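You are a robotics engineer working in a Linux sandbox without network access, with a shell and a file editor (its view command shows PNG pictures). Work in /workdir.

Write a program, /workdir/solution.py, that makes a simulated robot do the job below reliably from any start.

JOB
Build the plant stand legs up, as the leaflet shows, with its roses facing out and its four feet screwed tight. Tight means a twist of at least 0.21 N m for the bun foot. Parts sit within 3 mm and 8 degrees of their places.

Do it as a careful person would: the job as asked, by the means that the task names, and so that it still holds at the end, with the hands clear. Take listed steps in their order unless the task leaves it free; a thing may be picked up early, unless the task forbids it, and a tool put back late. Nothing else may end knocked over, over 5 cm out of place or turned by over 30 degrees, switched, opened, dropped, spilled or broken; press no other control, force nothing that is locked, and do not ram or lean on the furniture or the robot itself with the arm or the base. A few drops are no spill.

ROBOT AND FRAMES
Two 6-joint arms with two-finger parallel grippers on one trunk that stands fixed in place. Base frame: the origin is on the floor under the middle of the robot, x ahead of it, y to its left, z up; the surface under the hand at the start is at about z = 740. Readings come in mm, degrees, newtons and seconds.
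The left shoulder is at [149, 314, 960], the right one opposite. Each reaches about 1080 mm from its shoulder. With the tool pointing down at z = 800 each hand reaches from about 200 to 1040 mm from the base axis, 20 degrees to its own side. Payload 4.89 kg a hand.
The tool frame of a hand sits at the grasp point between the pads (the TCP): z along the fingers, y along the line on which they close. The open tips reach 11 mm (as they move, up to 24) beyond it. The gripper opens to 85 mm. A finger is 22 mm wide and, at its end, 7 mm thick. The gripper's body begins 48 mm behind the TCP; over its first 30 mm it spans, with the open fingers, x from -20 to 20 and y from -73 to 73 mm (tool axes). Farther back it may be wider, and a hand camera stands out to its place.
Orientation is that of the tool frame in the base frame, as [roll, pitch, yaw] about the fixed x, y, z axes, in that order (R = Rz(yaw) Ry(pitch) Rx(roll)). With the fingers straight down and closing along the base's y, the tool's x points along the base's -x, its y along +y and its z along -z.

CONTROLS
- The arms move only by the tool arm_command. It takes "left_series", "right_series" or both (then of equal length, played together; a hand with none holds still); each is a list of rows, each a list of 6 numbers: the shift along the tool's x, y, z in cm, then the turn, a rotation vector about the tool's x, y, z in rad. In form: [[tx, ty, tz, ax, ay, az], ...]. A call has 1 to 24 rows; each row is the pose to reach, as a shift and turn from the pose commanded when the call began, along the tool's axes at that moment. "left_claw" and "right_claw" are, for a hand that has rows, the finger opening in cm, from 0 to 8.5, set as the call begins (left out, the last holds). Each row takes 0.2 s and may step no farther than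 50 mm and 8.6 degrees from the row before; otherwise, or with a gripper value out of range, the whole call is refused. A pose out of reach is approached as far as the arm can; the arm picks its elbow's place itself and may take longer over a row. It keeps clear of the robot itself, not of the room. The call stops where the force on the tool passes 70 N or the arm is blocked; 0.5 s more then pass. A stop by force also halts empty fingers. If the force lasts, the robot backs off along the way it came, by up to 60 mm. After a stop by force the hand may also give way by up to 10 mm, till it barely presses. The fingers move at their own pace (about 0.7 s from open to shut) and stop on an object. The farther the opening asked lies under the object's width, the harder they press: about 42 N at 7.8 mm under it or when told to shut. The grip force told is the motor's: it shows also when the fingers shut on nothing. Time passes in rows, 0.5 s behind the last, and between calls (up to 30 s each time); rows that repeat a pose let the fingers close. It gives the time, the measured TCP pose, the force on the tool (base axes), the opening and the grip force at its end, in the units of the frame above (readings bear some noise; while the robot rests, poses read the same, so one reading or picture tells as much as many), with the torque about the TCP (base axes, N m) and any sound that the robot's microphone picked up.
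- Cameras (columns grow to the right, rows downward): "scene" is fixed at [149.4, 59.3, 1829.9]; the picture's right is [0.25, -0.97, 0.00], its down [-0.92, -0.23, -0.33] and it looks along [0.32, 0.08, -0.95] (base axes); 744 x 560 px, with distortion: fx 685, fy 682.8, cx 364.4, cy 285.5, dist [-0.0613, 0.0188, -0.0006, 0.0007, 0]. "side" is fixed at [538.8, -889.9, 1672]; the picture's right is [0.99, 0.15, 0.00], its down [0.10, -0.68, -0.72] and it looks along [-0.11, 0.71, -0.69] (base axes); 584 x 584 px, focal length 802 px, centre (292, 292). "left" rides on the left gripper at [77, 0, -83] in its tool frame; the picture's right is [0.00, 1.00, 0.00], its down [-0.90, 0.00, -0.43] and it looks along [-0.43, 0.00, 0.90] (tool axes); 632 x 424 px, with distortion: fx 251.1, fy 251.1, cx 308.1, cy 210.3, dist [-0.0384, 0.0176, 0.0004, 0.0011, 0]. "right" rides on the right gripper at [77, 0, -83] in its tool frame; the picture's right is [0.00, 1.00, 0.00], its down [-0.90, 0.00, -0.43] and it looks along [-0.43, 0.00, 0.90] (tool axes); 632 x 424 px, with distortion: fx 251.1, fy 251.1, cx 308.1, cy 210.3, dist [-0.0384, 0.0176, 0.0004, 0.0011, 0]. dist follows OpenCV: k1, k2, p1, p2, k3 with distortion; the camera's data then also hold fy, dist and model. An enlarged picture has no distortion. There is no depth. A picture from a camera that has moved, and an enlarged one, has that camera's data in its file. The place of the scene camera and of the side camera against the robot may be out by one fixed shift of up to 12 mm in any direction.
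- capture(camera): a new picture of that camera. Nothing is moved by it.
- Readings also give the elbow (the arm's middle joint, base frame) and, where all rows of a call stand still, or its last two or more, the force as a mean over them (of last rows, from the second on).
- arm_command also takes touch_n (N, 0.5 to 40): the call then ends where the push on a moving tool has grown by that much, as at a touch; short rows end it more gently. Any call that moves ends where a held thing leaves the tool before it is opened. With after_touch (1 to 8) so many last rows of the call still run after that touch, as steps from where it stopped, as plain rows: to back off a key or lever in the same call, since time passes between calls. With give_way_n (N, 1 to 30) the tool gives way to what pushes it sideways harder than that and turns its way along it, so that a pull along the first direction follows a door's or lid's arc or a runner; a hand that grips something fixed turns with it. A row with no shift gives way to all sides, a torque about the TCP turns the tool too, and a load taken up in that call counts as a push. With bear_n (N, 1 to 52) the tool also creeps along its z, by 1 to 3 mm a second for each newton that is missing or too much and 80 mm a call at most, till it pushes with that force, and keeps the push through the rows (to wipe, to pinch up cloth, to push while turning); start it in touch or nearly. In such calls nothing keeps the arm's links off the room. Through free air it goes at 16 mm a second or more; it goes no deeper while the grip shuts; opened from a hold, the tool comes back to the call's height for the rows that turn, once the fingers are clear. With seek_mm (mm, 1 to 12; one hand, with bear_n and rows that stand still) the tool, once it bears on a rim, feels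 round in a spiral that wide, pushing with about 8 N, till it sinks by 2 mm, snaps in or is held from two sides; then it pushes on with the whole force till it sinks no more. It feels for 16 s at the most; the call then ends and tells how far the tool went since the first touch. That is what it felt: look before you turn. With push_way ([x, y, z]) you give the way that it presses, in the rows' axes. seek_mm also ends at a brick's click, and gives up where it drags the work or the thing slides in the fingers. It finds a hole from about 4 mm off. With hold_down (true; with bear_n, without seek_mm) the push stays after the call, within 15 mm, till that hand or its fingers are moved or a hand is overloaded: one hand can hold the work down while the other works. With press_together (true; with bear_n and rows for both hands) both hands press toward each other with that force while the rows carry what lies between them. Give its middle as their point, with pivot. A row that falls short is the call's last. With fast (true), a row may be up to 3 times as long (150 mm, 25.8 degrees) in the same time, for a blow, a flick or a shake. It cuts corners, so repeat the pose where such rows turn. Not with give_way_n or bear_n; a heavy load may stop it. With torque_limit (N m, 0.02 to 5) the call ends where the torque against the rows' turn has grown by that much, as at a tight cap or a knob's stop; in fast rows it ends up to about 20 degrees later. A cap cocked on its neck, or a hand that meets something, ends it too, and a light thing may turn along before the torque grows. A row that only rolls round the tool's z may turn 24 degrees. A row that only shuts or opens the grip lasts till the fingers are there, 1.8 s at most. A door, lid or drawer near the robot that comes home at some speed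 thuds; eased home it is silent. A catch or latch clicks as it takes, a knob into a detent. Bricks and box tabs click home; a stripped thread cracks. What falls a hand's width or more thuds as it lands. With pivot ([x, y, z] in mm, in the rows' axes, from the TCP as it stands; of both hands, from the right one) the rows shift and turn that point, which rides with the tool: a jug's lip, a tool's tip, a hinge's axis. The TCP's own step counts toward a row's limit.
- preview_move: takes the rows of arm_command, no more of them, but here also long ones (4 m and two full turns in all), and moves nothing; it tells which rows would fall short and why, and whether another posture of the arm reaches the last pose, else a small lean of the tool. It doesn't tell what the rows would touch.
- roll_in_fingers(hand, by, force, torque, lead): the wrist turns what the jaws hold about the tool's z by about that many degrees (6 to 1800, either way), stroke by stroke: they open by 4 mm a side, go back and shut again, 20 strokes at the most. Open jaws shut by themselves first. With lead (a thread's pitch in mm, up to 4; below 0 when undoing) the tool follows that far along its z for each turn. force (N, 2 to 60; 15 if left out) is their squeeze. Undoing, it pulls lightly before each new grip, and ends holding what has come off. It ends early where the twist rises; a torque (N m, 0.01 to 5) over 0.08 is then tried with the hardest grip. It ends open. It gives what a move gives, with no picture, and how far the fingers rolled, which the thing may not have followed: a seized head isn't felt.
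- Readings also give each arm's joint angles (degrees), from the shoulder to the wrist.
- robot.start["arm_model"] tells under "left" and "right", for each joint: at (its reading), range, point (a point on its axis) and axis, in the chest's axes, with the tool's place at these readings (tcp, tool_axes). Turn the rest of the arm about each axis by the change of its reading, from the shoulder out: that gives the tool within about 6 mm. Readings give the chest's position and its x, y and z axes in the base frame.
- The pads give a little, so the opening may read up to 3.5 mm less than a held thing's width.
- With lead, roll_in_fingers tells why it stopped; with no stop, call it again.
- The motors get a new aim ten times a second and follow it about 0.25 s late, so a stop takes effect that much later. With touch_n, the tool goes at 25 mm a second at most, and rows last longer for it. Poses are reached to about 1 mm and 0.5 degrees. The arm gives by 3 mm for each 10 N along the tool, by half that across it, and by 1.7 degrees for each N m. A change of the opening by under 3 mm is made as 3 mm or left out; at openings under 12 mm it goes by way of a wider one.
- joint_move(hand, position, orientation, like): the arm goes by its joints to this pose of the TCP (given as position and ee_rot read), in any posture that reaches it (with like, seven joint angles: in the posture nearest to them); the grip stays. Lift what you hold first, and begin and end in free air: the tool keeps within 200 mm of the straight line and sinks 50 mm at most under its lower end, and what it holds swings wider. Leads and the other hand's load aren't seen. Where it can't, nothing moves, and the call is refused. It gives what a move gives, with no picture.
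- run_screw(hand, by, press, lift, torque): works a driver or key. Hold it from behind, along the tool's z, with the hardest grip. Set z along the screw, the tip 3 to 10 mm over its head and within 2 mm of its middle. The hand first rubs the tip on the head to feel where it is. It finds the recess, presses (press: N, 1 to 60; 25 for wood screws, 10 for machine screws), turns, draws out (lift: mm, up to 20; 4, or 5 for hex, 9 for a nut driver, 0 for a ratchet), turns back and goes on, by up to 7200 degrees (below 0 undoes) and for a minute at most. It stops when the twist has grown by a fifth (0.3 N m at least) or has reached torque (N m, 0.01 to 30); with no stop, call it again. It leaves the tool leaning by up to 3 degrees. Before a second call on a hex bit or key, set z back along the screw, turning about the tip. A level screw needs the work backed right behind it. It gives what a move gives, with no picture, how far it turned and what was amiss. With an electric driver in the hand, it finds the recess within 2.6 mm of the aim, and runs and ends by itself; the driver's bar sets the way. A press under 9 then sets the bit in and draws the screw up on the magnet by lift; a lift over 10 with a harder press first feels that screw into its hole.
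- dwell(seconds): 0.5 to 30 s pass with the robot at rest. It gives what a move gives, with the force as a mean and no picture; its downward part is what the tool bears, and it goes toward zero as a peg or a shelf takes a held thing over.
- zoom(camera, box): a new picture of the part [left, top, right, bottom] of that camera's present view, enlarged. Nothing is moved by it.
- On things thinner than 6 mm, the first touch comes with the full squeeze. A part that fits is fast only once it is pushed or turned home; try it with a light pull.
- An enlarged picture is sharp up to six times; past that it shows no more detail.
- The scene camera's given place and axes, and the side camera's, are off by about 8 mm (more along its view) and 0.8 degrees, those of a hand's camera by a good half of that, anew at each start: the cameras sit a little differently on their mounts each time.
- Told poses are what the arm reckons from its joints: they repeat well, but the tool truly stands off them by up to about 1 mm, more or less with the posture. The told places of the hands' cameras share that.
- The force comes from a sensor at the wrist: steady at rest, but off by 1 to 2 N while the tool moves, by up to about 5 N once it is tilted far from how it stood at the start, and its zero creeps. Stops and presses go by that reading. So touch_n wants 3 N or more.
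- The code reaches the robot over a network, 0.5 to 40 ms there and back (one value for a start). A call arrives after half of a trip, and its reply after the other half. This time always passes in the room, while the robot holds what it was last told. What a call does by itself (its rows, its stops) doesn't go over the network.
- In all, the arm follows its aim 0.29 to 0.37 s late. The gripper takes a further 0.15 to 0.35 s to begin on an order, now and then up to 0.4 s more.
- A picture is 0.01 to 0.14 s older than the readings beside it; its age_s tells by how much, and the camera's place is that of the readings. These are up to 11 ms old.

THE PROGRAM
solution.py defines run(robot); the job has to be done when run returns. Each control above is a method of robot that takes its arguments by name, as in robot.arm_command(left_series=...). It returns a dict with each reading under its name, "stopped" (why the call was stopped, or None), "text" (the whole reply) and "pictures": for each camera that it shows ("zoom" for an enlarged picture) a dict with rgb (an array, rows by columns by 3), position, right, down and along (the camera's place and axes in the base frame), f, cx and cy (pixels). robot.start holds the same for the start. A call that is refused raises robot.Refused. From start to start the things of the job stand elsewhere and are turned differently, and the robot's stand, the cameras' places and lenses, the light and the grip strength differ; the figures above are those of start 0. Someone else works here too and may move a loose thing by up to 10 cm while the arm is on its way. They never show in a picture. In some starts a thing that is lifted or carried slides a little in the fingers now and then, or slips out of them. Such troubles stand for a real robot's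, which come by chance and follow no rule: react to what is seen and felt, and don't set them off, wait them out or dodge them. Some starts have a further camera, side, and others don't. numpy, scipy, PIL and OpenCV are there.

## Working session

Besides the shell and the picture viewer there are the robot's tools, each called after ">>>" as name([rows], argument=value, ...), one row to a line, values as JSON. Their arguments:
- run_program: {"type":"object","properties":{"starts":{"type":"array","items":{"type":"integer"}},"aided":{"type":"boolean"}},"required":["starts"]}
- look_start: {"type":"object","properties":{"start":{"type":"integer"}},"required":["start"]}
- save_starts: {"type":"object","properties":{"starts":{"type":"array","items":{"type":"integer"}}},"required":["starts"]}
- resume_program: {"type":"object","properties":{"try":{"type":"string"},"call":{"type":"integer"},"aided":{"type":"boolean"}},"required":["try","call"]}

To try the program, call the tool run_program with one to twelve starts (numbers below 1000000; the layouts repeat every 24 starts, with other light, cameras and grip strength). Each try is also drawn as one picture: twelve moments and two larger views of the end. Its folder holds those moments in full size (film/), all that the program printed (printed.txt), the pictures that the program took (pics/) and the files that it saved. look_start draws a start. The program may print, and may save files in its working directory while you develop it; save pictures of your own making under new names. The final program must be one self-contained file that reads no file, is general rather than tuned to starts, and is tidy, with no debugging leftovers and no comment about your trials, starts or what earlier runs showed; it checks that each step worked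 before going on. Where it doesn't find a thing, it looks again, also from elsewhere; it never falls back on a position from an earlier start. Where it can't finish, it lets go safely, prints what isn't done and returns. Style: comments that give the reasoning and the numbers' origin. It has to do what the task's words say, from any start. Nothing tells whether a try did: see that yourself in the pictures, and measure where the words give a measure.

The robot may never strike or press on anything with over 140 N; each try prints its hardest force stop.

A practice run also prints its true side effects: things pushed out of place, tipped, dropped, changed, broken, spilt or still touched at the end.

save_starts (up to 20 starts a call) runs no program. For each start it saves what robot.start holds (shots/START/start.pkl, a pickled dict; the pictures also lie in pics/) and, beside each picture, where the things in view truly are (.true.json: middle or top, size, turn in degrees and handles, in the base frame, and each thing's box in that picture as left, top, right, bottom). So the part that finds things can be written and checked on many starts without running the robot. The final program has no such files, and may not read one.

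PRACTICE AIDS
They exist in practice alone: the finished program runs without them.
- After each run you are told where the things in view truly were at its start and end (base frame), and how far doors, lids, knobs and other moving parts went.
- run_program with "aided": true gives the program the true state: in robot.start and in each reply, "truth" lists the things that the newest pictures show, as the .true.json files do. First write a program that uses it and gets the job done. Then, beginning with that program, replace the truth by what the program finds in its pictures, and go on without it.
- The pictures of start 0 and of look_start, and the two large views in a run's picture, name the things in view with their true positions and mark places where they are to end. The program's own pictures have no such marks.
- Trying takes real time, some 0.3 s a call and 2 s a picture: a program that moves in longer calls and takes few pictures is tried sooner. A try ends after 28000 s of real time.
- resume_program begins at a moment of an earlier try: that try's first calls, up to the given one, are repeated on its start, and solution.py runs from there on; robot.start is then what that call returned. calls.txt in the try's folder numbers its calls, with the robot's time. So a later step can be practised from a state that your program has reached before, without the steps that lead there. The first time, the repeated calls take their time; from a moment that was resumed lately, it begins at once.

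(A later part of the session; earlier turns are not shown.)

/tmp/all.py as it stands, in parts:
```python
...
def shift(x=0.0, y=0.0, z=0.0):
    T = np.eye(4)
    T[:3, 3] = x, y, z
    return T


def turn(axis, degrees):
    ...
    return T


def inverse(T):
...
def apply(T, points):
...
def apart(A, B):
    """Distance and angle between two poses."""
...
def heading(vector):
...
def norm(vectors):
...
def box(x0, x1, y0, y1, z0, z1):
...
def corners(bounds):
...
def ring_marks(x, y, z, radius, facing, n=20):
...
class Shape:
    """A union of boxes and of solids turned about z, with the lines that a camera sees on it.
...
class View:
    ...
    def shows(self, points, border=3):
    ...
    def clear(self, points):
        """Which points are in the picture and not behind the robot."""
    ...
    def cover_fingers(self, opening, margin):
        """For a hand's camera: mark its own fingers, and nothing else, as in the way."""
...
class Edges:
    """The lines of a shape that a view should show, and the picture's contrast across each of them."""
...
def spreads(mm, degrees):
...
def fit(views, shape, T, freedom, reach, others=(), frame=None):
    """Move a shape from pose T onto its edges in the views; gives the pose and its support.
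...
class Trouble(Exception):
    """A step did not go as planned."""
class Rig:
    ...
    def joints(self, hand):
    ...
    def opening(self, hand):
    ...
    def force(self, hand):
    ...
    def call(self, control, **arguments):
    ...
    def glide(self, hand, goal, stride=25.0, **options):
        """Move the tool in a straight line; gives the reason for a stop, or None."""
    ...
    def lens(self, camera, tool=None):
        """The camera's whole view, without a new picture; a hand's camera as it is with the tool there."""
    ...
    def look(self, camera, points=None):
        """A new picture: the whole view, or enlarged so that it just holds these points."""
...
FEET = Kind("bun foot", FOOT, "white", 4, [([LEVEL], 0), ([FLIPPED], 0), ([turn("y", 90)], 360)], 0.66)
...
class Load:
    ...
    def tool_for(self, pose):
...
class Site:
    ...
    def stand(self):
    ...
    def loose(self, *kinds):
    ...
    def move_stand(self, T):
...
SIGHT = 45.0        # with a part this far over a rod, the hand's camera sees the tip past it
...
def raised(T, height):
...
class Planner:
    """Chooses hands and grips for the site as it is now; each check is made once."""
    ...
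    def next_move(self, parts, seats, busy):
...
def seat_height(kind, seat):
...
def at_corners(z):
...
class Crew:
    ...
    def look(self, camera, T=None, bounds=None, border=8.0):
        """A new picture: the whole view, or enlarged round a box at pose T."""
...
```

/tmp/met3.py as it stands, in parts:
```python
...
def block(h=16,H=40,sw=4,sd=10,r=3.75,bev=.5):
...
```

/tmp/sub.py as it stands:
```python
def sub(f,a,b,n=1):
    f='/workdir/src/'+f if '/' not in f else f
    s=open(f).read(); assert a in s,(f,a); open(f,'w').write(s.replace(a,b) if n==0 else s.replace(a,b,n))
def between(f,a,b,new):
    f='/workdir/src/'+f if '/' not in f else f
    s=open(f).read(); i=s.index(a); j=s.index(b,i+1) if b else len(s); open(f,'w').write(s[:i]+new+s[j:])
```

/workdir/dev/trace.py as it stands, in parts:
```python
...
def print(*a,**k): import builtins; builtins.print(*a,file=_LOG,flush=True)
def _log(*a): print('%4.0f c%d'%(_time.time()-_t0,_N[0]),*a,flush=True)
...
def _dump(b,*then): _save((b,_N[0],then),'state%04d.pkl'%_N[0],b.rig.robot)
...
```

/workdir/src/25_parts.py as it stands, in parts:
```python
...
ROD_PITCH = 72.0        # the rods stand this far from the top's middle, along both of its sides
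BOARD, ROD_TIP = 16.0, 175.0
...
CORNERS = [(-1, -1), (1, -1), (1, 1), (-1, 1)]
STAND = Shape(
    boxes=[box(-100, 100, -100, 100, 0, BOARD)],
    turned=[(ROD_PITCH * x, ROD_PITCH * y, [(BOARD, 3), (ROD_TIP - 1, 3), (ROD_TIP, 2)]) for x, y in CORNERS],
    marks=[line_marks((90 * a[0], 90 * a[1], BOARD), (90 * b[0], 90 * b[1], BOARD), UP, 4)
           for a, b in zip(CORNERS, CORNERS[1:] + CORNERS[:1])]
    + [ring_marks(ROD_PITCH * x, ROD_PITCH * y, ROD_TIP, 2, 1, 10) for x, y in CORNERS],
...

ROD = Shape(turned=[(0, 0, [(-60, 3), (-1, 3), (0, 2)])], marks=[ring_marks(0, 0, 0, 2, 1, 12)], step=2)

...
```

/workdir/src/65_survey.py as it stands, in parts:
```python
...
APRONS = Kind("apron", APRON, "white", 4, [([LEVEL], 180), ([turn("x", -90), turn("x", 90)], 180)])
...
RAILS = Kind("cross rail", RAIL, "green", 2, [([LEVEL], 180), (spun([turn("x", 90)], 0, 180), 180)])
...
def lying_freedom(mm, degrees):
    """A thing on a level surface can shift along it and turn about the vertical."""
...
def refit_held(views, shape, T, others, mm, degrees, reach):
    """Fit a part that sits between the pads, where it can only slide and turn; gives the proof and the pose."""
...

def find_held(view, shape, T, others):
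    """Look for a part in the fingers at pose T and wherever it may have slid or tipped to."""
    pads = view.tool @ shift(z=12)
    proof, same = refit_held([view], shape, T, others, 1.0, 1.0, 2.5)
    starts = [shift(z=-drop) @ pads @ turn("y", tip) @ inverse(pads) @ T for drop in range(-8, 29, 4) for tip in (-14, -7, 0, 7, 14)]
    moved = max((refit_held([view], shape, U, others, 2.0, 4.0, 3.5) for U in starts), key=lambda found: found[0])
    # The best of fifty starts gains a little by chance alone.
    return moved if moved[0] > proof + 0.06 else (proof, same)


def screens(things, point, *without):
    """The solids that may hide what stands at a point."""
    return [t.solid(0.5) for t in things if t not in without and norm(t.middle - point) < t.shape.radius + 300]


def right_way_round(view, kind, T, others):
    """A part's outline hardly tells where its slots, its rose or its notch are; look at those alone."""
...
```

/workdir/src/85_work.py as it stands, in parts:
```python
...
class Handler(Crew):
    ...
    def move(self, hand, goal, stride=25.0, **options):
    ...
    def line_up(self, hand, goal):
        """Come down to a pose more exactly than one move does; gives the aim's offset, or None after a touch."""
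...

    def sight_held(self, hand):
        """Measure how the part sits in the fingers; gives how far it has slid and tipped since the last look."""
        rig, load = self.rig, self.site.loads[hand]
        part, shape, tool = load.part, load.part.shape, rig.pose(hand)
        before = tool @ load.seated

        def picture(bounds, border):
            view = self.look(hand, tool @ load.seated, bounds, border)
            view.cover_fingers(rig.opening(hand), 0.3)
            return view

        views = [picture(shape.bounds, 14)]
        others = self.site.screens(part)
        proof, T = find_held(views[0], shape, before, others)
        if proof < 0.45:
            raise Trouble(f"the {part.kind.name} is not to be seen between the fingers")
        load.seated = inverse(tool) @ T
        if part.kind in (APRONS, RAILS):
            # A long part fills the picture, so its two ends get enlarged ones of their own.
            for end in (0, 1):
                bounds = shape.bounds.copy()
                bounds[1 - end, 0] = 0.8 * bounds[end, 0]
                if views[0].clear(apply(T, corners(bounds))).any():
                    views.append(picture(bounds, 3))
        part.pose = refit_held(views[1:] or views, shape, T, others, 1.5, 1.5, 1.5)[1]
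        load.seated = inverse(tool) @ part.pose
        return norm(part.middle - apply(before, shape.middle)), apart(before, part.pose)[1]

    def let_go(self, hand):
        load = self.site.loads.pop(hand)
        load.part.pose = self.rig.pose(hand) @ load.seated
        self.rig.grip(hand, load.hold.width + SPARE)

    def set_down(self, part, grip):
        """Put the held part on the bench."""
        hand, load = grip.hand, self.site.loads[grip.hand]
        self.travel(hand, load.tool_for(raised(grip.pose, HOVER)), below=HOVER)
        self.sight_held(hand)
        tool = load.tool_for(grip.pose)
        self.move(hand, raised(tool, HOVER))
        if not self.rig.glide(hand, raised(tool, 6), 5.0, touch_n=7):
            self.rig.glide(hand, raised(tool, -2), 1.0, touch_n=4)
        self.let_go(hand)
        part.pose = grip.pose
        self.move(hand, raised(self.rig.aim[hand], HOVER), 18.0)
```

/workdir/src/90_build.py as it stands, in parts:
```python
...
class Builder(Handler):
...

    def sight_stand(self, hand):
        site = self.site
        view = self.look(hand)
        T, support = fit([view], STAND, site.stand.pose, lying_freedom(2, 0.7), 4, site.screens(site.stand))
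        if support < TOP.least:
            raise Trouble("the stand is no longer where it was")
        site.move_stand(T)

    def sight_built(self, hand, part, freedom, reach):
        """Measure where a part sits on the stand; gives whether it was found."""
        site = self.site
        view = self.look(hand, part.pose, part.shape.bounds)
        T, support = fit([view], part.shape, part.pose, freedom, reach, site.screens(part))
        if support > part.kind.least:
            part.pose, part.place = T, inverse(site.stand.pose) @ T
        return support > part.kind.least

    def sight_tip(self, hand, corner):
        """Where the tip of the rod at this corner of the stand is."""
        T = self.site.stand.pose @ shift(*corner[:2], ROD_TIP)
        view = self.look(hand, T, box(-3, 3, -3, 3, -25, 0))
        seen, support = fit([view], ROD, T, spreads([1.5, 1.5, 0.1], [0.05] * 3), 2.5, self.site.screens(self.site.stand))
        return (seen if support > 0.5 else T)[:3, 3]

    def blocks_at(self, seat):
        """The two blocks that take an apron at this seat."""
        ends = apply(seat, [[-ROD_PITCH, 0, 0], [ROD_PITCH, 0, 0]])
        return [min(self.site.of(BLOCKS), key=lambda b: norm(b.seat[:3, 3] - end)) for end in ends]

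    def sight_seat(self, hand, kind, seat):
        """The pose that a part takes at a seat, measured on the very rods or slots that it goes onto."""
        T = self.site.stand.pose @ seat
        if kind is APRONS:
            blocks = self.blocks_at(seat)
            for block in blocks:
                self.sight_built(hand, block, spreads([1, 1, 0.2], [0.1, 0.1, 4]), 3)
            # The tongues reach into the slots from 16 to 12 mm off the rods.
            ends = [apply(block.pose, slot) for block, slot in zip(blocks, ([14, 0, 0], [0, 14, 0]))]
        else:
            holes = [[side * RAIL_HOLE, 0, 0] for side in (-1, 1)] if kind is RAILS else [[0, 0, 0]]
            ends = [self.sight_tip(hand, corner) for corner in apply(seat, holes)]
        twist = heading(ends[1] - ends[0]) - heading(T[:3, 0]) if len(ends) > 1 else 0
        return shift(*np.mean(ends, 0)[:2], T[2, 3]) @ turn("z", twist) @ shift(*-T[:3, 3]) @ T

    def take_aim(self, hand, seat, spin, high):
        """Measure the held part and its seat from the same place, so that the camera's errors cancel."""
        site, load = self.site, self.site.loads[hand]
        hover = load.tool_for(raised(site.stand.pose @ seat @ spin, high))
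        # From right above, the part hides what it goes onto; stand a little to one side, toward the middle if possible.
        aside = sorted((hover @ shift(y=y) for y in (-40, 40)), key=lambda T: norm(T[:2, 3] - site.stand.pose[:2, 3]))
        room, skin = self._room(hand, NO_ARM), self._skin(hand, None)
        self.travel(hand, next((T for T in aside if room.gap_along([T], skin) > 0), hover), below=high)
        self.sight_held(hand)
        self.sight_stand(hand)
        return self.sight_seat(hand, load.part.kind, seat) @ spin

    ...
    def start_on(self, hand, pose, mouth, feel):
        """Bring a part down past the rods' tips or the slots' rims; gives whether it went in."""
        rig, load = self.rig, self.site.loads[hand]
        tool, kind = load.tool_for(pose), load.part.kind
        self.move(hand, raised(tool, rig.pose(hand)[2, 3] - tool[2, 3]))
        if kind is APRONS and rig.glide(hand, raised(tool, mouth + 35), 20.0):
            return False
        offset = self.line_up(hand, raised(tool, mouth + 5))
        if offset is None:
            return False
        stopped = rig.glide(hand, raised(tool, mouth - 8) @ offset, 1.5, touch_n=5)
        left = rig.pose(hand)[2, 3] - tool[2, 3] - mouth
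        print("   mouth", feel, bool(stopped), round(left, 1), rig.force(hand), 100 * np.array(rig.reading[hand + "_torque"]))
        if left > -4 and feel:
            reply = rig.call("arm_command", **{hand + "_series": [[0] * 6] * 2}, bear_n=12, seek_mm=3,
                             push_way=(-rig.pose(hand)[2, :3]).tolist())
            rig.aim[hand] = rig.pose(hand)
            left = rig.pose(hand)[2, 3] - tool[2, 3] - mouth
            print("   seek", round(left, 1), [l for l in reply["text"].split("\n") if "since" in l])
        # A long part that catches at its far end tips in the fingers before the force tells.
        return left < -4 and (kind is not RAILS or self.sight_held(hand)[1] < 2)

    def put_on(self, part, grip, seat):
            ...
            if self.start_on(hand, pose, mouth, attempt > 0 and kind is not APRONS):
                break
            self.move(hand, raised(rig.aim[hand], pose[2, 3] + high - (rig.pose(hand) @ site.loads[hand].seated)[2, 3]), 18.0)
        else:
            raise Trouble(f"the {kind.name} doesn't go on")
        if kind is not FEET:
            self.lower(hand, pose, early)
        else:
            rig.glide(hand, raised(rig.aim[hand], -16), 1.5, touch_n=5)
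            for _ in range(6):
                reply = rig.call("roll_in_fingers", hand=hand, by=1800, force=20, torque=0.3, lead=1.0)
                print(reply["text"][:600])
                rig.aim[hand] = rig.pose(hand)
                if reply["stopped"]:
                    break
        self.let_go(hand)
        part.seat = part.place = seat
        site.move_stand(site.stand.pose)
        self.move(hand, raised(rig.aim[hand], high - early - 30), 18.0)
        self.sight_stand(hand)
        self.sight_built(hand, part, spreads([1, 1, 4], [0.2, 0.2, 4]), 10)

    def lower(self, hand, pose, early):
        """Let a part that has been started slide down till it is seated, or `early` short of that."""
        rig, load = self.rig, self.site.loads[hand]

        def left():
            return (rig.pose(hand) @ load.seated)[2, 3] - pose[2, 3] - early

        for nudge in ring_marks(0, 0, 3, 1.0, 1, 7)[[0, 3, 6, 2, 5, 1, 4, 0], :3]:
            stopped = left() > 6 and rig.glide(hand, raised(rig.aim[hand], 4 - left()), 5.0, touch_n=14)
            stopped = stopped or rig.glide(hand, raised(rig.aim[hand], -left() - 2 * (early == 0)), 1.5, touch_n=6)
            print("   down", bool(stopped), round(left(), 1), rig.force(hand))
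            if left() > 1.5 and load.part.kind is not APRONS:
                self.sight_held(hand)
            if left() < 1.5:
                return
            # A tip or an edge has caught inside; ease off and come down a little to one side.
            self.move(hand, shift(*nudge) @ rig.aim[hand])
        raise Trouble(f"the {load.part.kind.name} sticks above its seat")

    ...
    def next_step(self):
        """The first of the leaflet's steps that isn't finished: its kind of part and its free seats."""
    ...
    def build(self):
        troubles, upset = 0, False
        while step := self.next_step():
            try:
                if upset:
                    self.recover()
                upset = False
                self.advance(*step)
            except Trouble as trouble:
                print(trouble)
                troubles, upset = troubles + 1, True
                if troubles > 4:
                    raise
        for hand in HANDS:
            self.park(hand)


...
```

View /workdir/pics/m.png

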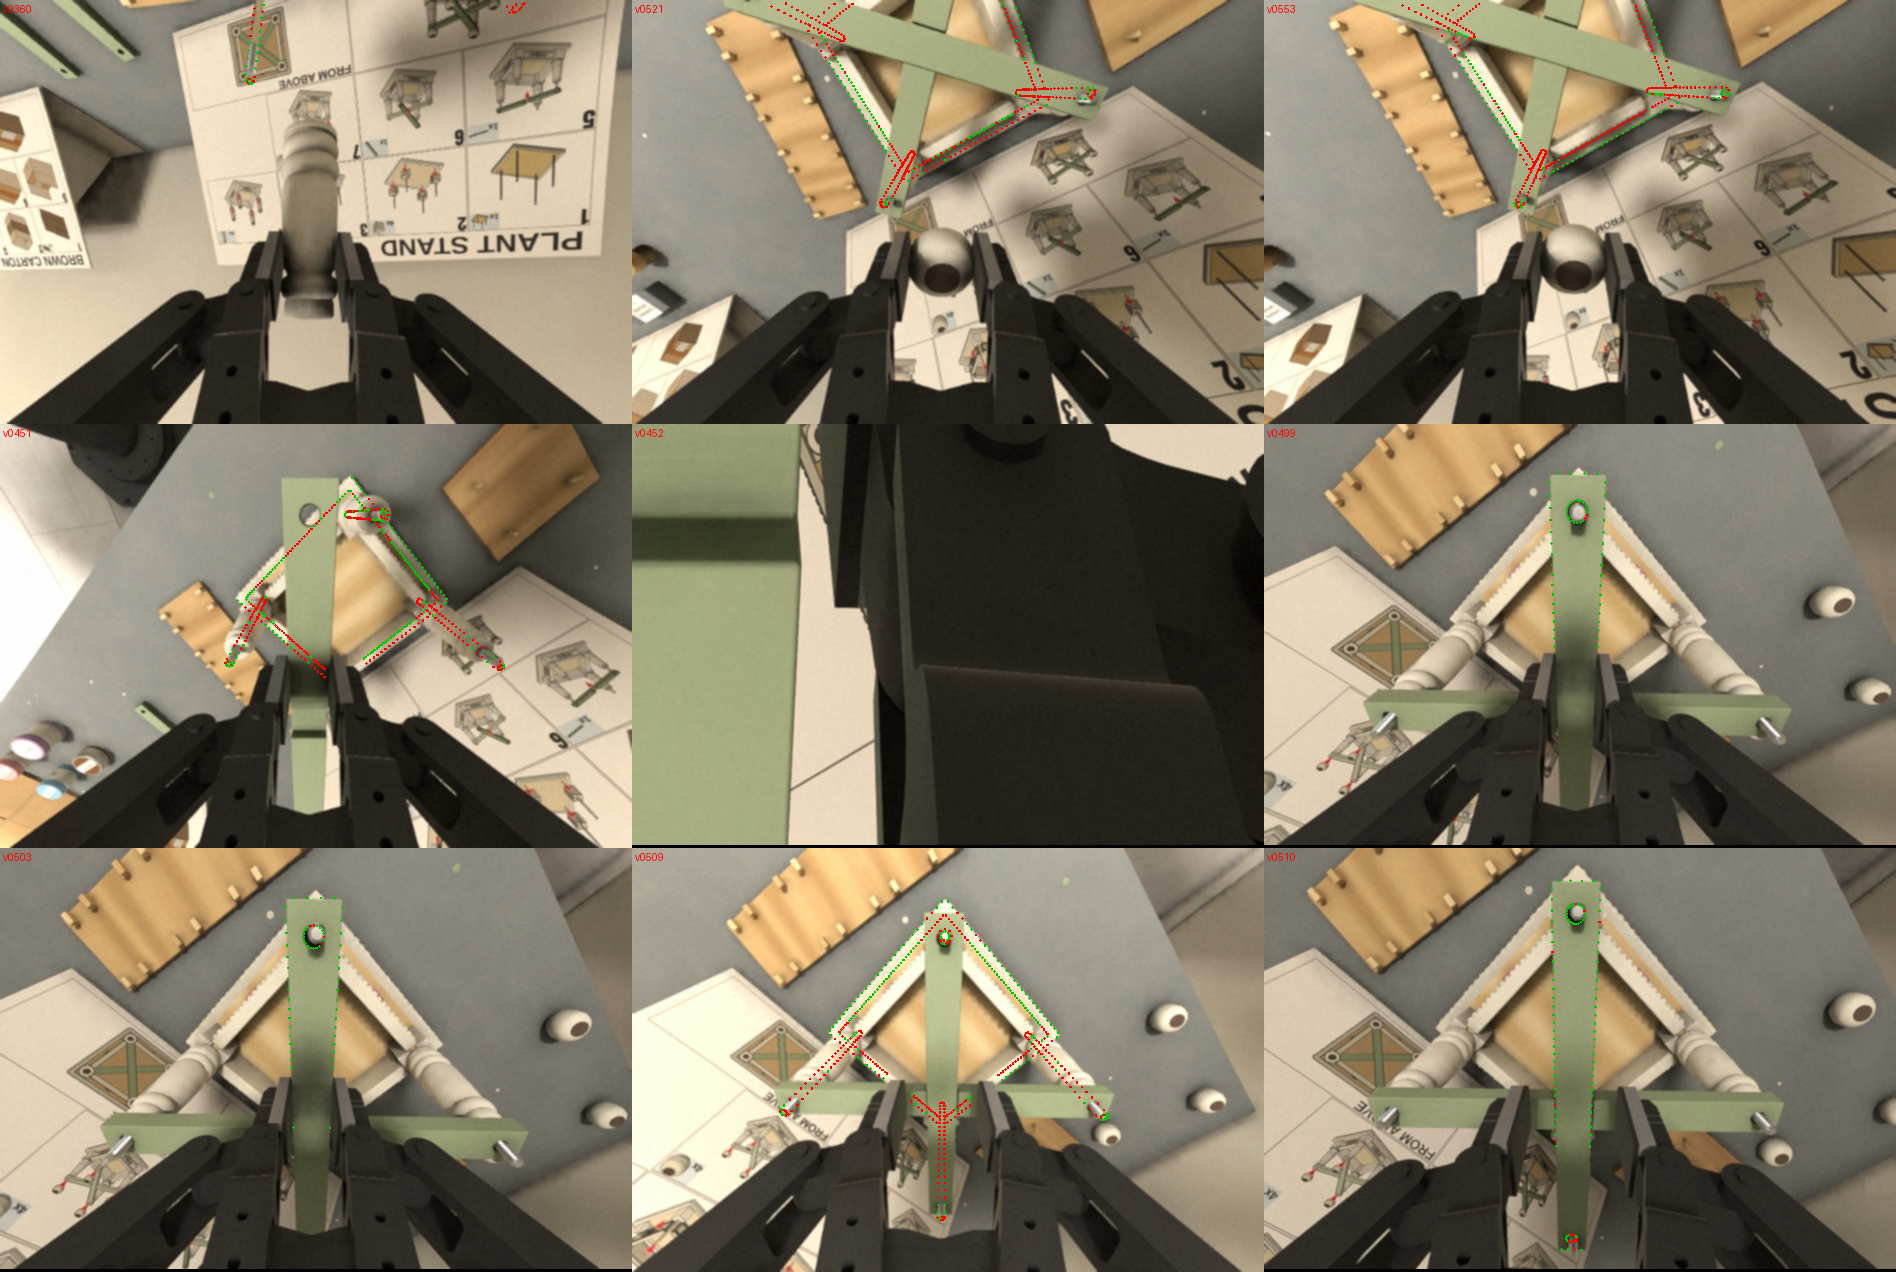

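```bash
cd /workdir; cat > /tmp/e4.py <<'E'
import sys; sys.path.insert(0,'/tmp')
from sub import *
sub('25_parts.py','''ROD = Shape(turned=[(0, 0, [(-60, 3), (-1, 3), (0, 2)])], marks=[ring_marks(0, 0, 0, 2, 1, 12)], step=2)''',
'''TIPS = Shape(
    turned=[(ROD_PITCH * x, ROD_PITCH * y, [(ROD_TIP - 40, 3), (ROD_TIP - 1, 3), (ROD_TIP, 2)]) for x, y in CORNERS],
    marks=[ring_marks(ROD_PITCH * x, ROD_PITCH * y, ROD_TIP, 2, 1, 12) for x, y in CORNERS], step=1.5)''')
between('65_survey.py','def find_held(','def screens(','''def find_held(view, shape, T, others):
    """Look for a part in the fingers at pose T and wherever it may have slid or tipped to."""
    def merit(proof, U):
        # The best of fifty starts gains a little by chance alone, and one camera tells depth poorly.
        return proof - 0.04 - 0.004 * sum(apart(inverse(T) @ pads, inverse(U) @ pads))

    pads = view.tool @ shift(z=12)
    proof, _ = refit_held([view], shape, T, others, 1.0, 1.0, 2.5)
    if proof > 0.9:
        return proof, T
    starts = [shift(z=-drop) @ pads @ turn("y", tip) @ inverse(pads) @ T for drop in range(-8, 29, 4) for tip in (-14, -7, 0, 7, 14)]
    moved = max((refit_held([view], shape, U, others, 2.0, 4.0, 3.5) for U in starts), key=lambda found: merit(*found))
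    return moved if merit(*moved) > proof else (proof, T)


''')
between('85_work.py','    def sight_held(','    def let_go(','''    def _look_at_held(self, hand, bounds, border):
        view = self.look(hand, self.rig.pose(hand) @ self.site.loads[hand].seated, bounds, border)
        view.cover_fingers(self.rig.opening(hand), 0.3)
        return view

    def sight_held(self, hand, closely=False):
        """Check how the part sits in the fingers; gives how far it has slid and tipped since the last look."""
        load, tool = self.site.loads[hand], self.rig.pose(hand)
        part, shape, before = load.part, load.part.shape, tool @ load.seated
        views = [self._look_at_held(hand, shape.bounds, 14)]
        others = self.site.screens(part)
        proof, T = find_held(views[0], shape, before, others)
        if proof < 0.45:
            raise Trouble(f"the {part.kind.name} is not to be seen between the fingers")
        if closely:
            T = refit_held(views, shape, T, others, 1.0, 1.0, 2.5)[1]
            load.seated = inverse(tool) @ T
            # A long part fills the picture, so its two ends get enlarged ones of their own.
            for end in (0, 1) if part.kind in (APRONS, RAILS) else ():
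                bounds = shape.bounds.copy()
                bounds[1 - end, 0] = 0.8 * bounds[end, 0]
                if views[0].clear(apply(T, corners(bounds))).any():
                    views.append(self._look_at_held(hand, bounds, 3))
            T = refit_held(views[1:] or views, shape, T, others, 1.0, 1.0, 1.5)[1]
        part.pose, load.seated = T, inverse(tool) @ T
        return norm(part.middle - apply(before, shape.middle)), apart(before, T)[1]

''')
between('90_build.py','    def sight_stand(','    def sight_built(','''    def sight_stand(self, hand):
        """Follow small shifts of the stand, if enough of its top shows."""
        site = self.site
        view, others = self.look(hand), site.screens(site.stand)
        T, support = fit([view], STAND, site.stand.pose, lying_freedom(2, 0.7), 4, others)
        if support > 0.6 and len(Edges(view, STAND, T, 1.2, others).points) > 60:
            site.move_stand(T)

''')
between('90_build.py','    def sight_tip(','    def blocks_at(','''    def sight_tips(self, hand, rods):
        """The stand's pose as the tips of these rods show it, the first being the one that counts most."""
        site = self.site
        views, others = [], site.screens(site.stand)
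        for rod in rods:
            T = site.stand.pose @ shift(*rod[:2], ROD_TIP)
            if self.rig.lens(hand).shows(T[:3, 3], 12):
                views.append(self.look(hand, T, box(-3, 3, -3, 3, -14, 0)))
        freedom = spreads([2, 2, 0.1], [0.02, 0.02, 0.5 * (len(views) > 1)])
        T, support = fit(views, TIPS, site.stand.pose, freedom, 4, others) if views else (None, 0.0)
        if support < 0.5:
            raise Trouble("the stand is no longer where it was")
        return T

''')
between('90_build.py','        T = self.site.stand.pose @ seat\n        if kind is APRONS','    def take_aim(','''        if kind is not APRONS:
            # A rail's far rod is behind the fingers; the two other rods tell where it must be.
            return self.sight_tips(hand, [T[:3, 3] for T in (at_corners(0) if kind is RAILS else [seat])]) @ seat
        blocks = self.blocks_at(seat)
        if not all([self.sight_built(hand, block, spreads([1, 1, 0.2], [0.1, 0.1, 4]), 3) for block in blocks]):
            raise Trouble("a corner block is no longer where it was")
        # The tongues reach into the slots from 16 to 12 mm off the rods.
        ends = [apply(block.pose, slot) for block, slot in zip(blocks, ([14, 0, 0], [0, 14, 0]))]
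        T = self.site.stand.pose @ seat
        twist = heading(ends[1] - ends[0]) - heading(T[:3, 0])
        return shift(*np.mean(ends, 0)[:2], T[2, 3]) @ turn("z", twist) @ shift(*-T[:3, 3]) @ T

''')
sub('90_build.py','''The stand's pose as the tips of these rods show it, the first being the one that counts most.''','''The stand's pose as the tips of these rods show it.''')
sub('90_build.py','''        self.sight_held(hand)
        self.sight_stand(hand)
        return self.sight_seat''','''        self.sight_held(hand, closely=True)
        self.sight_stand(hand)
        return self.sight_seat''')
sub('90_build.py','if left() < 1.5:\n                return','if left() < 3:\n                return')
sub('90_build.py','if left() > 1.5 and','if left() > 3 and')
E
python3 /tmp/e4.py; cat > /tmp/h1.py <<'E'
site,rig=b.site,b.rig
kind,seats=b.next_step()
part,pick,put,seat=Planner(rig,site).next_move(site.loose(kind),seats,'left')
b.pick(part,pick); hand=pick.hand
spin=inverse(site.stand.pose@seat)@put.pose; high=ROD_TIP+SIGHT-seat_height(kind,seat)
pose=b.take_aim(hand,seat,spin,high); load=site.loads[hand]; tool=load.tool_for(pose)
def st(tag): _log(tag,(inverse(pose)@rig.pose(hand)@load.seated)[:3,3],rig.force(hand),100*np.array(rig.reading[hand+'_torque']),rig.opening(hand),rig.joints(hand)[5])
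b.move(hand,raised(tool,high)); off=b.line_up(hand,raised(tool,17)); st('lined')
s=rig.glide(hand,raised(tool,-2)@off,1.5,touch_n=5); st('touch')
_dump(b)
for k in range(5):
    r=rig.call("roll_in_fingers", hand=hand, by=1800, force=20, torque=0.3, lead=1.0); rig.aim[hand]=rig.pose(hand)
    st('roll'); print(repr(r['stopped']),[ (k,v) for k,v in r.items() if k not in rig.robot.start and k not in ('text','stopped')]); print('\n'.join(l for l in r['text'].split('\n') if not l.startswith(('left_','right_','chest'))))
    if r['stopped']: break
b.move(hand,raised(rig.aim[hand],60))
E
python3 dev/build.py t 019 510 /tmp/h1.py
```

```text
/workdir/runs/019_start5/state0510.pkl
2295 lines
```

>>> resume_program(try="019_start5", call=510)

```text
start 5: the program ran to its end; ended at 703 s after 1 calls; force stops 0; side effects: none; picture: runs/020_start5/film.png
truly, at the start (base frame, mm): stand top middle [702.0, 240.0, 828.0], turned -88.0 degrees; corner block middle [503.0, 253.0, 760.0], turned -82.0 degrees; rose apron middle [491.0, 37.0, 760.0], turned 80.0 degrees; turned leg middle [705.0, 380.0, 787.0], turned -171.0 degrees; corner block middle [624.0, 451.0, 760.0], turned 17.0 degrees; rose apron middle [640.0, 60.0, 766.0], turned -100.0 degrees; turned leg middle [517.0, 475.0, 787.0], turned -51.0 degrees; corner block middle [562.0, 390.0, 760.0], turned 32.0 degrees; rose apron middle [708.0, 48.0, 766.0], turned -100.0 degrees; turned leg middle [714.0, 475.0, 796.0], turned 165.0 degrees; corner block middle [505.0, 323.0, 760.0], turned -73.0 degrees; rose apron middle [777.0, 35.0, 766.0], turned -100.0 degrees; turned leg middle [881.0, 521.0, 787.0], turned -90.0 degrees; cross rail middle [727.0, -68.0, 746.0], turned 4.0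 degrees; cross rail middle [729.0, -152.0, 746.0], turned -9.0 degrees; bun foot middle [744.0, 595.0, 753.0], turned 155.0 degrees
truly, at the end (base frame, mm): stand top middle [702.0, 240.0, 828.0], turned -88.0 degrees; corner block middle [628.0, 310.0, 776.0], turned -91.0 degrees; rose apron middle [700.0, 312.0, 776.0], turned -178.0 degrees; turned leg middle [771.0, 314.0, 843.0], turned -169.0 degrees; corner block middle [632.0, 165.0, 776.0], turned 2.0 degrees; rose apron middle [705.0, 165.0, 776.0], turned 2.0 degrees; turned leg middle [633.0, 165.0, 843.0], turned -83.0 degrees; corner block middle [776.0, 169.0, 776.0], turned 92.0 degrees; rose apron middle [627.0, 237.0, 776.0], turned -88.0 degrees; turned leg middle [776.0, 170.0, 843.0], turned 161.0 degrees; corner block middle [772.0, 313.0, 776.0], turned -176.0 degrees; rose apron middle [776.0, 241.0, 776.0], turned 91.0 degrees; turned leg middle [627.0, 309.0, 843.0], turned -167.0 degrees; cross rail middle [727.0, -68.0, 746.0], turned 4.0 degrees; cross rail middle [729.0, -152.0, 746.0], turned -9.0 degrees; bun foot middle [744.0, 595.0, 753.0], turned 155.0 degrees
```

```bash
cd /workdir; cat runs/020_start5/log.txt | cut -c1-250; head -3 runs/019_start5/calls.txt | cut -c1-200; tail -3 runs/019_start5/calls.txt | cut -c1-200; wc -l runs/019_start5/calls.txt; tail -3 runs/020_start5/calls.txt | cut -c1-200; cat runs/020_start5/printed.txt | head
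```

```text
 495 c510 PICK bun foot [491. 405. 754.] left lean 0 cost 0.1
 498 c511 TROUBLE the left arm stopped on its way: fell short
Traceback (most recent call last):
  File "solution.py", line 2287, in run
    if _HOOK: globals().update(b=b,then=then); exec(_HOOK,globals())
                                               ~~~~^^^^^^^^^^^^^^^^^
  File "<string>", line 4, in <module>
  File "solution.py", line 2248, in g
    r=f(self,*a,**k)
  File "solution.py", line 1896, in pick
    self.travel(hand, raised(grip.tool, HOVER), hold.width + SPARE, HOVER)
    ~~~~~~~~~~~^^^^^^^^^^^^^^^^^^^^^^^^^^^^^^^^^^^^^^^^^^^^^^^^^^^^^^^^^^^
  File "solution.py", line 1753, in travel
    self.rig.follow(hand, way, goal, opening)
    ~~~~~~~~~~~~~~~^^^^^^^^^^^^^^^^^^^^^^^^^^
  File "solution.py", line 874, in follow
    raise Trouble(f"the {hand} arm stopped on its way: {stopped}")
<run_path>.Trouble: the left arm stopped on its way: fell short

 498 c511 end cpu 2
1 5.3 s arm_command
2 7.7 s arm_command
3 7.7 s capture
615 841.8 s arm_command
616 841.8 s zoom
617 842.7 s capture
617 runs/019_start5/calls.txt
509 698.5 s capture
510 698.6 s zoom
511 703.3 s arm_command
```

```bash
cd /workdir; cat > /tmp/e5.py <<'E'
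import sys; sys.path.insert(0,'/tmp')
from sub import *
sub('90_build.py','''        return left < -4 and (''','''        return kind is FEET or left < -4 and (''')
between('90_build.py','''            rig.glide(hand, raised(rig.aim[hand], -16), 1.5, touch_n=5)''','''        self.let_go(hand)
        part.seat''','''            load = site.loads[hand]
            def st(tag): print("   ", tag, (inverse(pose)@rig.pose(hand)@load.seated)[:3,3],rig.force(hand),100*np.array(rig.reading[hand+'_torque']),rig.opening(hand),rig.joints(hand)[5])
            st("mouth")
            rig.glide(hand, raised(rig.aim[hand], -8), 1.5, touch_n=4)
            st("touch")
            for _ in range(6):
                r = rig.call("roll_in_fingers", hand=hand, by=1800, force=20, torque=0.3, lead=1.0)
                rig.aim[hand] = rig.pose(hand)
                st('roll'); print(repr(r['stopped']),[k for k,v in r.items() if k not in rig.robot.start and k not in ('text','stopped')]); print('\\n'.join(l for l in r['text'].split('\\n') if not l.startswith(('left_','right_','chest'))))
                if r["stopped"]:
                    break
''')
sub('90_build.py','if troubles > 4:','if troubles > 5:')
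E
python3 /tmp/e5.py; python3 dev/build.py t
```

```text
2299 lines
```

>>> run_program(starts=[2,3,9,11,12,19])

```text
start 2: the program ran to its end; ended at 815 s after 591 calls; force stops 0; side effects: stand rail is still touched; picture: runs/021_start2/film.png
truly, at the start (base frame, mm): 
truly, at the end (base frame, mm): stand top middle [703.0, -457.0, 828.0], turned -135.0 degrees; corner block middle [704.0, -559.0, 776.0], turned 45.0 degrees; rose apron middle [756.0, -405.0, 776.0], turned 136.0 degrees; turned leg middle [601.0, -457.0, 843.0], turned -66.0 degrees; corner block middle [703.0, -355.0, 776.0], turned -135.0 degrees; rose apron middle [653.0, -510.0, 776.0], turned -45.0 degrees; turned leg middle [703.0, -354.0, 843.0], turned 33.0 degrees; corner block middle [602.0, -458.0, 776.0], turned -45.0 degrees; rose apron middle [757.0, -510.0, 776.0], turned 45.0 degrees; turned leg middle [806.0, -456.0, 843.0], turned -114.0 degrees; corner block middle [806.0, -456.0, 776.0], turned 136.0 degrees; rose apron middle [651.0, -405.0, 776.0], turned -135.0 degrees; turned leg middle [704.0, -559.0, 843.0], turned -39.0 degrees; cross rail middle [704.0, -457.0, 897.0], turned 0.0 degrees; cross rail middle [704.0, -457.0, 905.0], turned -90.0 degrees; bun foot middle [791.0, -198.0, 753.0], turned 123.0 degrees

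start 3: the program ran to its end; ended at 1406 s after 671 calls; force stops 0; side effects: none; picture: runs/021_start3/film.png
truly, at the start (base frame, mm): stand top middle [743.0, -497.0, 828.0], turned -136.0 degrees; corner block middle [856.0, -196.0, 760.0], turned 1.0 degrees; rose apron middle [557.0, -745.0, 760.0], turned 131.0 degrees; turned leg middle [1057.0, -426.0, 787.0], turned -177.0 degrees; corner block middle [727.0, -219.0, 760.0], turned 47.0 degrees; rose apron middle [499.0, -506.0, 760.0], turned -127.0 degrees; turned leg middle [1045.0, -273.0, 787.0], turned -93.0 degrees; corner block middle [767.0, -327.0, 760.0], turned 130.0 degrees; rose apron middle [619.0, -671.0, 766.0], turned -128.0 degrees; turned leg middle [624.0, -373.0, 787.0], turned 43.0 degrees; corner block middle [917.0, -232.0, 760.0], turned -131.0 degrees; rose apron middle [675.0, -713.0, 766.0], turned -128.0 degrees; turned leg middle [952.0, -268.0, 787.0], turned 145.0 degrees; cross rail middle [398.0, -796.0, 746.0], turned 128.0 degrees; cross rail middle [465.0, -731.0, 746.0], turned -43.0 degrees; bun foot middle [825.0, -125.0, 753.0], turned -104.0 degrees
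truly, at the end (base frame, mm): stand top middle [744.0, -494.0, 828.0], turned -139.0 degrees; corner block middle [752.0, -393.0, 776.0], turned -139.0 degrees; rose apron middle [800.0, -446.0, 776.0], turned 130.0 degrees; turned leg middle [752.0, -393.0, 843.0], turned 172.0 degrees; corner block middle [642.0, -487.0, 776.0], turned -49.0 degrees; rose apron middle [696.0, -439.0, 776.0], turned -139.0 degrees; turned leg middle [846.0, -502.0, 843.0], turned -120.0 degrees; corner block middle [737.0, -596.0, 776.0], turned 41.0 degrees; rose apron middle [688.0, -542.0, 776.0], turned -49.0 degrees; turned leg middle [643.0, -486.0, 843.0], turned 17.0 degrees; corner block middle [846.0, -502.0, 776.0], turned 133.0 degrees; rose apron middle [792.0, -551.0, 776.0], turned 41.0 degrees; turned leg middle [736.0, -597.0, 843.0], turned 102.0 degrees; cross rail middle [744.0, -495.0, 897.0], turned 175.0 degrees; cross rail middle [744.0, -495.0, 897.0], turned -94.0 degrees; bun foot middle [642.0, -487.0, 916.0], turned -168.0 degrees

start 9: the program ran to its end; ended at 250 s after 172 calls; force stops 0; side effects: none; picture: runs/021_start9/film.png
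truly, at the start (base frame, mm): stand top middle [749.0, -469.0, 828.0], turned -139.0 degrees; corner block middle [621.0, -380.0, 760.0], turned 90.0 degrees; rose apron middle [348.0, -702.0, 760.0], turned -21.0 degrees; turned leg middle [929.0, -230.0, 787.0], turned -173.0 degrees; corner block middle [972.0, -268.0, 760.0], turned 130.0 degrees; rose apron middle [407.0, -505.0, 760.0], turned -138.0 degrees; turned leg middle [818.0, -198.0, 787.0], turned 31.0 degrees; corner block middle [1127.0, -368.0, 760.0], turned 26.0 degrees; rose apron middle [584.0, -606.0, 766.0], turned -147.0 degrees; turned leg middle [863.0, -155.0, 787.0], turned 138.0 degrees; corner block middle [787.0, -301.0, 760.0], turned 179.0 degrees; rose apron middle [622.0, -665.0, 766.0], turned -147.0 degrees; turned leg middle [705.0, -268.0, 787.0], turned -164.0 degrees; cross rail middle [488.0, -676.0, 746.0], turned -43.0 degrees; cross rail middle [456.0, -725.0, 746.0], turned -44.0 degrees; bun foot middle [856.0, -255.0, 753.0], turned -143.0 degrees
truly, at the end (base frame, mm): stand top middle [749.0, -469.0, 828.0], turned -139.0 degrees; corner block middle [648.0, -462.0, 776.0], turned -49.0 degrees; rose apron middle [348.0, -702.0, 760.0], turned -21.0 degrees; turned leg middle [637.0, -858.0, 787.0], turned 130.0 degrees; corner block middle [741.0, -571.0, 776.0], turned 41.0 degrees; rose apron middle [407.0, -505.0, 760.0], turned -138.0 degrees; turned leg middle [818.0, -198.0, 787.0], turned 31.0 degrees; corner block middle [1127.0, -368.0, 760.0], turned 26.0 degrees; rose apron middle [584.0, -606.0, 766.0], turned -147.0 degrees; turned leg middle [863.0, -155.0, 787.0], turned 138.0 degrees; corner block middle [757.0, -367.0, 776.0], turned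 -139.0 degrees; rose apron middle [622.0, -665.0, 766.0], turned -147.0 degrees; turned leg middle [705.0, -268.0, 787.0], turned -164.0 degrees; cross rail middle [488.0, -676.0, 746.0], turned -43.0 degrees; cross rail middle [456.0, -725.0, 746.0], turned -44.0 degrees; bun foot middle [856.0, -255.0, 753.0], turned -143.0 degrees

start 11: the program ran to its end; ended at 1281 s after 649 calls; force stops 0; side effects: none; picture: runs/021_start11/film.png
truly, at the start (base frame, mm): stand top middle [733.0, 226.0, 828.0], turned -92.0 degrees; corner block middle [532.0, 414.0, 760.0], turned 129.0 degrees; rose apron middle [551.0, 153.0, 760.0], turned 62.0 degrees; turned leg middle [735.0, 553.0, 787.0], turned 7.0 degrees; corner block middle [587.0, 274.0, 760.0], turned -101.0 degrees; rose apron middle [782.0, -218.0, 760.0], turned 68.0 degrees; turned leg middle [815.0, 561.0, 787.0], turned 55.0 degrees; corner block middle [579.0, 331.0, 760.0], turned -162.0 degrees; rose apron middle [754.0, 27.0, 766.0], turned -92.0 degrees; turned leg middle [689.0, 438.0, 787.0], turned -62.0 degrees; corner block middle [588.0, 411.0, 760.0], turned 167.0 degrees; rose apron middle [824.0, 24.0, 766.0], turned -92.0 degrees; turned leg middle [659.0, 367.0, 787.0], turned -115.0 degrees; cross rail middle [685.0, -79.0, 746.0], turned 2.0 degrees; cross rail middle [712.0, -126.0, 746.0], turned 0.0 degrees; bun foot middle [562.0, 514.0, 753.0], turned 134.0 degrees
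truly, at the end (base frame, mm): stand top middle [734.0, 226.0, 828.0], turned -93.0 degrees; corner block middle [657.0, 158.0, 776.0], turned -3.0 degrees; rose apron middle [739.0, 300.0, 776.0], turned 177.0 degrees; turned leg middle [666.0, 302.0, 843.0], turned -38.0 degrees; corner block middle [665.0, 302.0, 776.0], turned -93.0 degrees; rose apron middle [809.0, 223.0, 776.0], turned 87.0 degrees; turned leg middle [810.0, 293.0, 843.0], turned -8.0 degrees; corner block middle [810.0, 295.0, 776.0], turned 178.0 degrees; rose apron middle [731.0, 153.0, 776.0], turned -3.0 degrees; turned leg middle [659.0, 157.0, 843.0], turned -92.0 degrees; corner block middle [802.0, 150.0, 776.0], turned 87.0 degrees; rose apron middle [659.0, 231.0, 776.0], turned -93.0 degrees; turned leg middle [802.0, 150.0, 843.0], turned -100.0 degrees; cross rail middle [734.0, 226.0, 897.0], turned 132.0 degrees; cross rail middle [734.0, 226.0, 897.0], turned -138.0 degrees; bun foot middle [658.0, 158.0, 916.0], turned 79.0 degrees

start 12: the program ran to its end; ended at 1390 s after 615 calls; force stops 0; side effects: none; picture: runs/021_start12/film.png
truly, at the start (base frame, mm): stand top middle [735.0, 386.0, 828.0], turned -79.0 degrees; corner block middle [597.0, 619.0, 760.0], turned 72.0 degrees; rose apron middle [569.0, 417.0, 760.0], turned 108.0 degrees; turned leg middle [906.0, 628.0, 787.0], turned 78.0 degrees; corner block middle [539.0, 531.0, 760.0], turned 16.0 degrees; rose apron middle [698.0, 181.0, 766.0], turned -96.0 degrees; turned leg middle [661.0, 686.0, 787.0], turned -135.0 degrees; corner block middle [580.0, 271.0, 760.0], turned -168.0 degrees; rose apron middle [694.0, -32.0, 760.0], turned -11.0 degrees; turned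 leg middle [720.0, 690.0, 787.0], turned 152.0 degrees; corner block middle [815.0, 731.0, 760.0], turned 176.0 degrees; rose apron middle [837.0, 167.0, 766.0], turned -96.0 degrees; turned leg middle [669.0, 616.0, 787.0], turned -60.0 degrees; cross rail middle [726.0, 66.0, 746.0], turned 1.0 degrees; cross rail middle [776.0, 23.0, 746.0], turned 3.0 degrees; bun foot middle [530.0, 626.0, 753.0], turned 32.0 degrees
truly, at the end (base frame, mm): stand top middle [734.0, 388.0, 828.0], turned -79.0 degrees; corner block middle [819.0, 332.0, 776.0], turned 102.0 degrees; rose apron middle [720.0, 461.0, 776.0], turned -168.0 degrees; turned leg middle [677.0, 303.0, 843.0], turned 66.0 degrees; corner block middle [677.0, 304.0, 776.0], turned 12.0 degrees; rose apron middle [661.0, 374.0, 776.0], turned -79.0 degrees; turned leg middle [790.0, 472.0, 843.0], turned -151.0 degrees; corner block middle [649.0, 445.0, 776.0], turned -79.0 degrees; rose apron middle [748.0, 316.0, 776.0], turned 11.0 degrees; turned leg middle [819.0, 332.0, 843.0], turned 129.0 degrees; corner block middle [791.0, 473.0, 776.0], turned -168.0 degrees; rose apron middle [806.0, 403.0, 776.0], turned 101.0 degrees; turned leg middle [649.0, 445.0, 843.0], turned -56.0 degrees; cross rail middle [734.0, 387.0, 897.0], turned -34.0 degrees; cross rail middle [734.0, 387.0, 897.0], turned 56.0 degrees; bun foot middle [819.0, 332.0, 916.0], turned -38.0 degrees

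start 19: the program ran to its end; ended at 780 s after 575 calls; force stops 0; side effects: stand rail is still touched; picture: runs/021_start19/film.png
truly, at the start (base frame, mm): stand top middle [714.0, 195.0, 828.0], turned -84.0 degrees; corner block middle [761.0, 556.0, 760.0], turned 148.0 degrees; rose apron middle [554.0, -29.0, 766.0], turned -90.0 degrees; turned leg middle [571.0, 406.0, 787.0], turned 67.0 degrees; corner block middle [629.0, 391.0, 760.0], turned -154.0 degrees; rose apron middle [801.0, -258.0, 760.0], turned 21.0 degrees; turned leg middle [818.0, 356.0, 796.0], turned -89.0 degrees; corner block middle [928.0, 388.0, 760.0], turned -158.0 degrees; rose apron middle [694.0, -29.0, 766.0], turned -90.0 degrees; turned leg middle [785.0, 400.0, 796.0], turned 2.0 degrees; corner block middle [899.0, 445.0, 760.0], turned -69.0 degrees; rose apron middle [556.0, 107.0, 760.0], turned -100.0 degrees; turned leg middle [558.0, 296.0, 787.0], turned 1.0 degrees; cross rail middle [690.0, -118.0, 746.0], turned 1.0 degrees; cross rail middle [660.0, -178.0, 746.0], turned -4.0 degrees; bun foot middle [666.0, 509.0, 753.0], turned -94.0 degrees
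truly, at the end (base frame, mm): stand top middle [713.0, 194.0, 828.0], turned -84.0 degrees; corner block middle [777.0, 273.0, 776.0], turned -174.0 degrees; rose apron middle [720.0, 120.0, 776.0], turned 6.0 degrees; turned leg middle [649.0, 115.0, 843.0], turned 49.0 degrees; corner block middle [634.0, 259.0, 776.0], turned -84.0 degrees; rose apron middle [785.0, 202.0, 776.0], turned 96.0 degrees; turned leg middle [634.0, 258.0, 843.0], turned -89.0 degrees; corner block middle [791.0, 130.0, 776.0], turned 100.0 degrees; rose apron middle [639.0, 187.0, 776.0], turned -84.0 degrees; turned leg middle [777.0, 273.0, 843.0], turned -4.0 degrees; corner block middle [649.0, 114.0, 776.0], turned 4.0 degrees; rose apron middle [705.0, 267.0, 776.0], turned -174.0 degrees; turned leg middle [792.0, 130.0, 843.0], turned 2.0 degrees; cross rail middle [713.0, 194.0, 897.0], turned -39.0 degrees; cross rail middle [337.0, 345.0, 1136.0], turned -15.0 degrees; bun foot middle [666.0, 509.0, 753.0], turned -94.0 degrees
```

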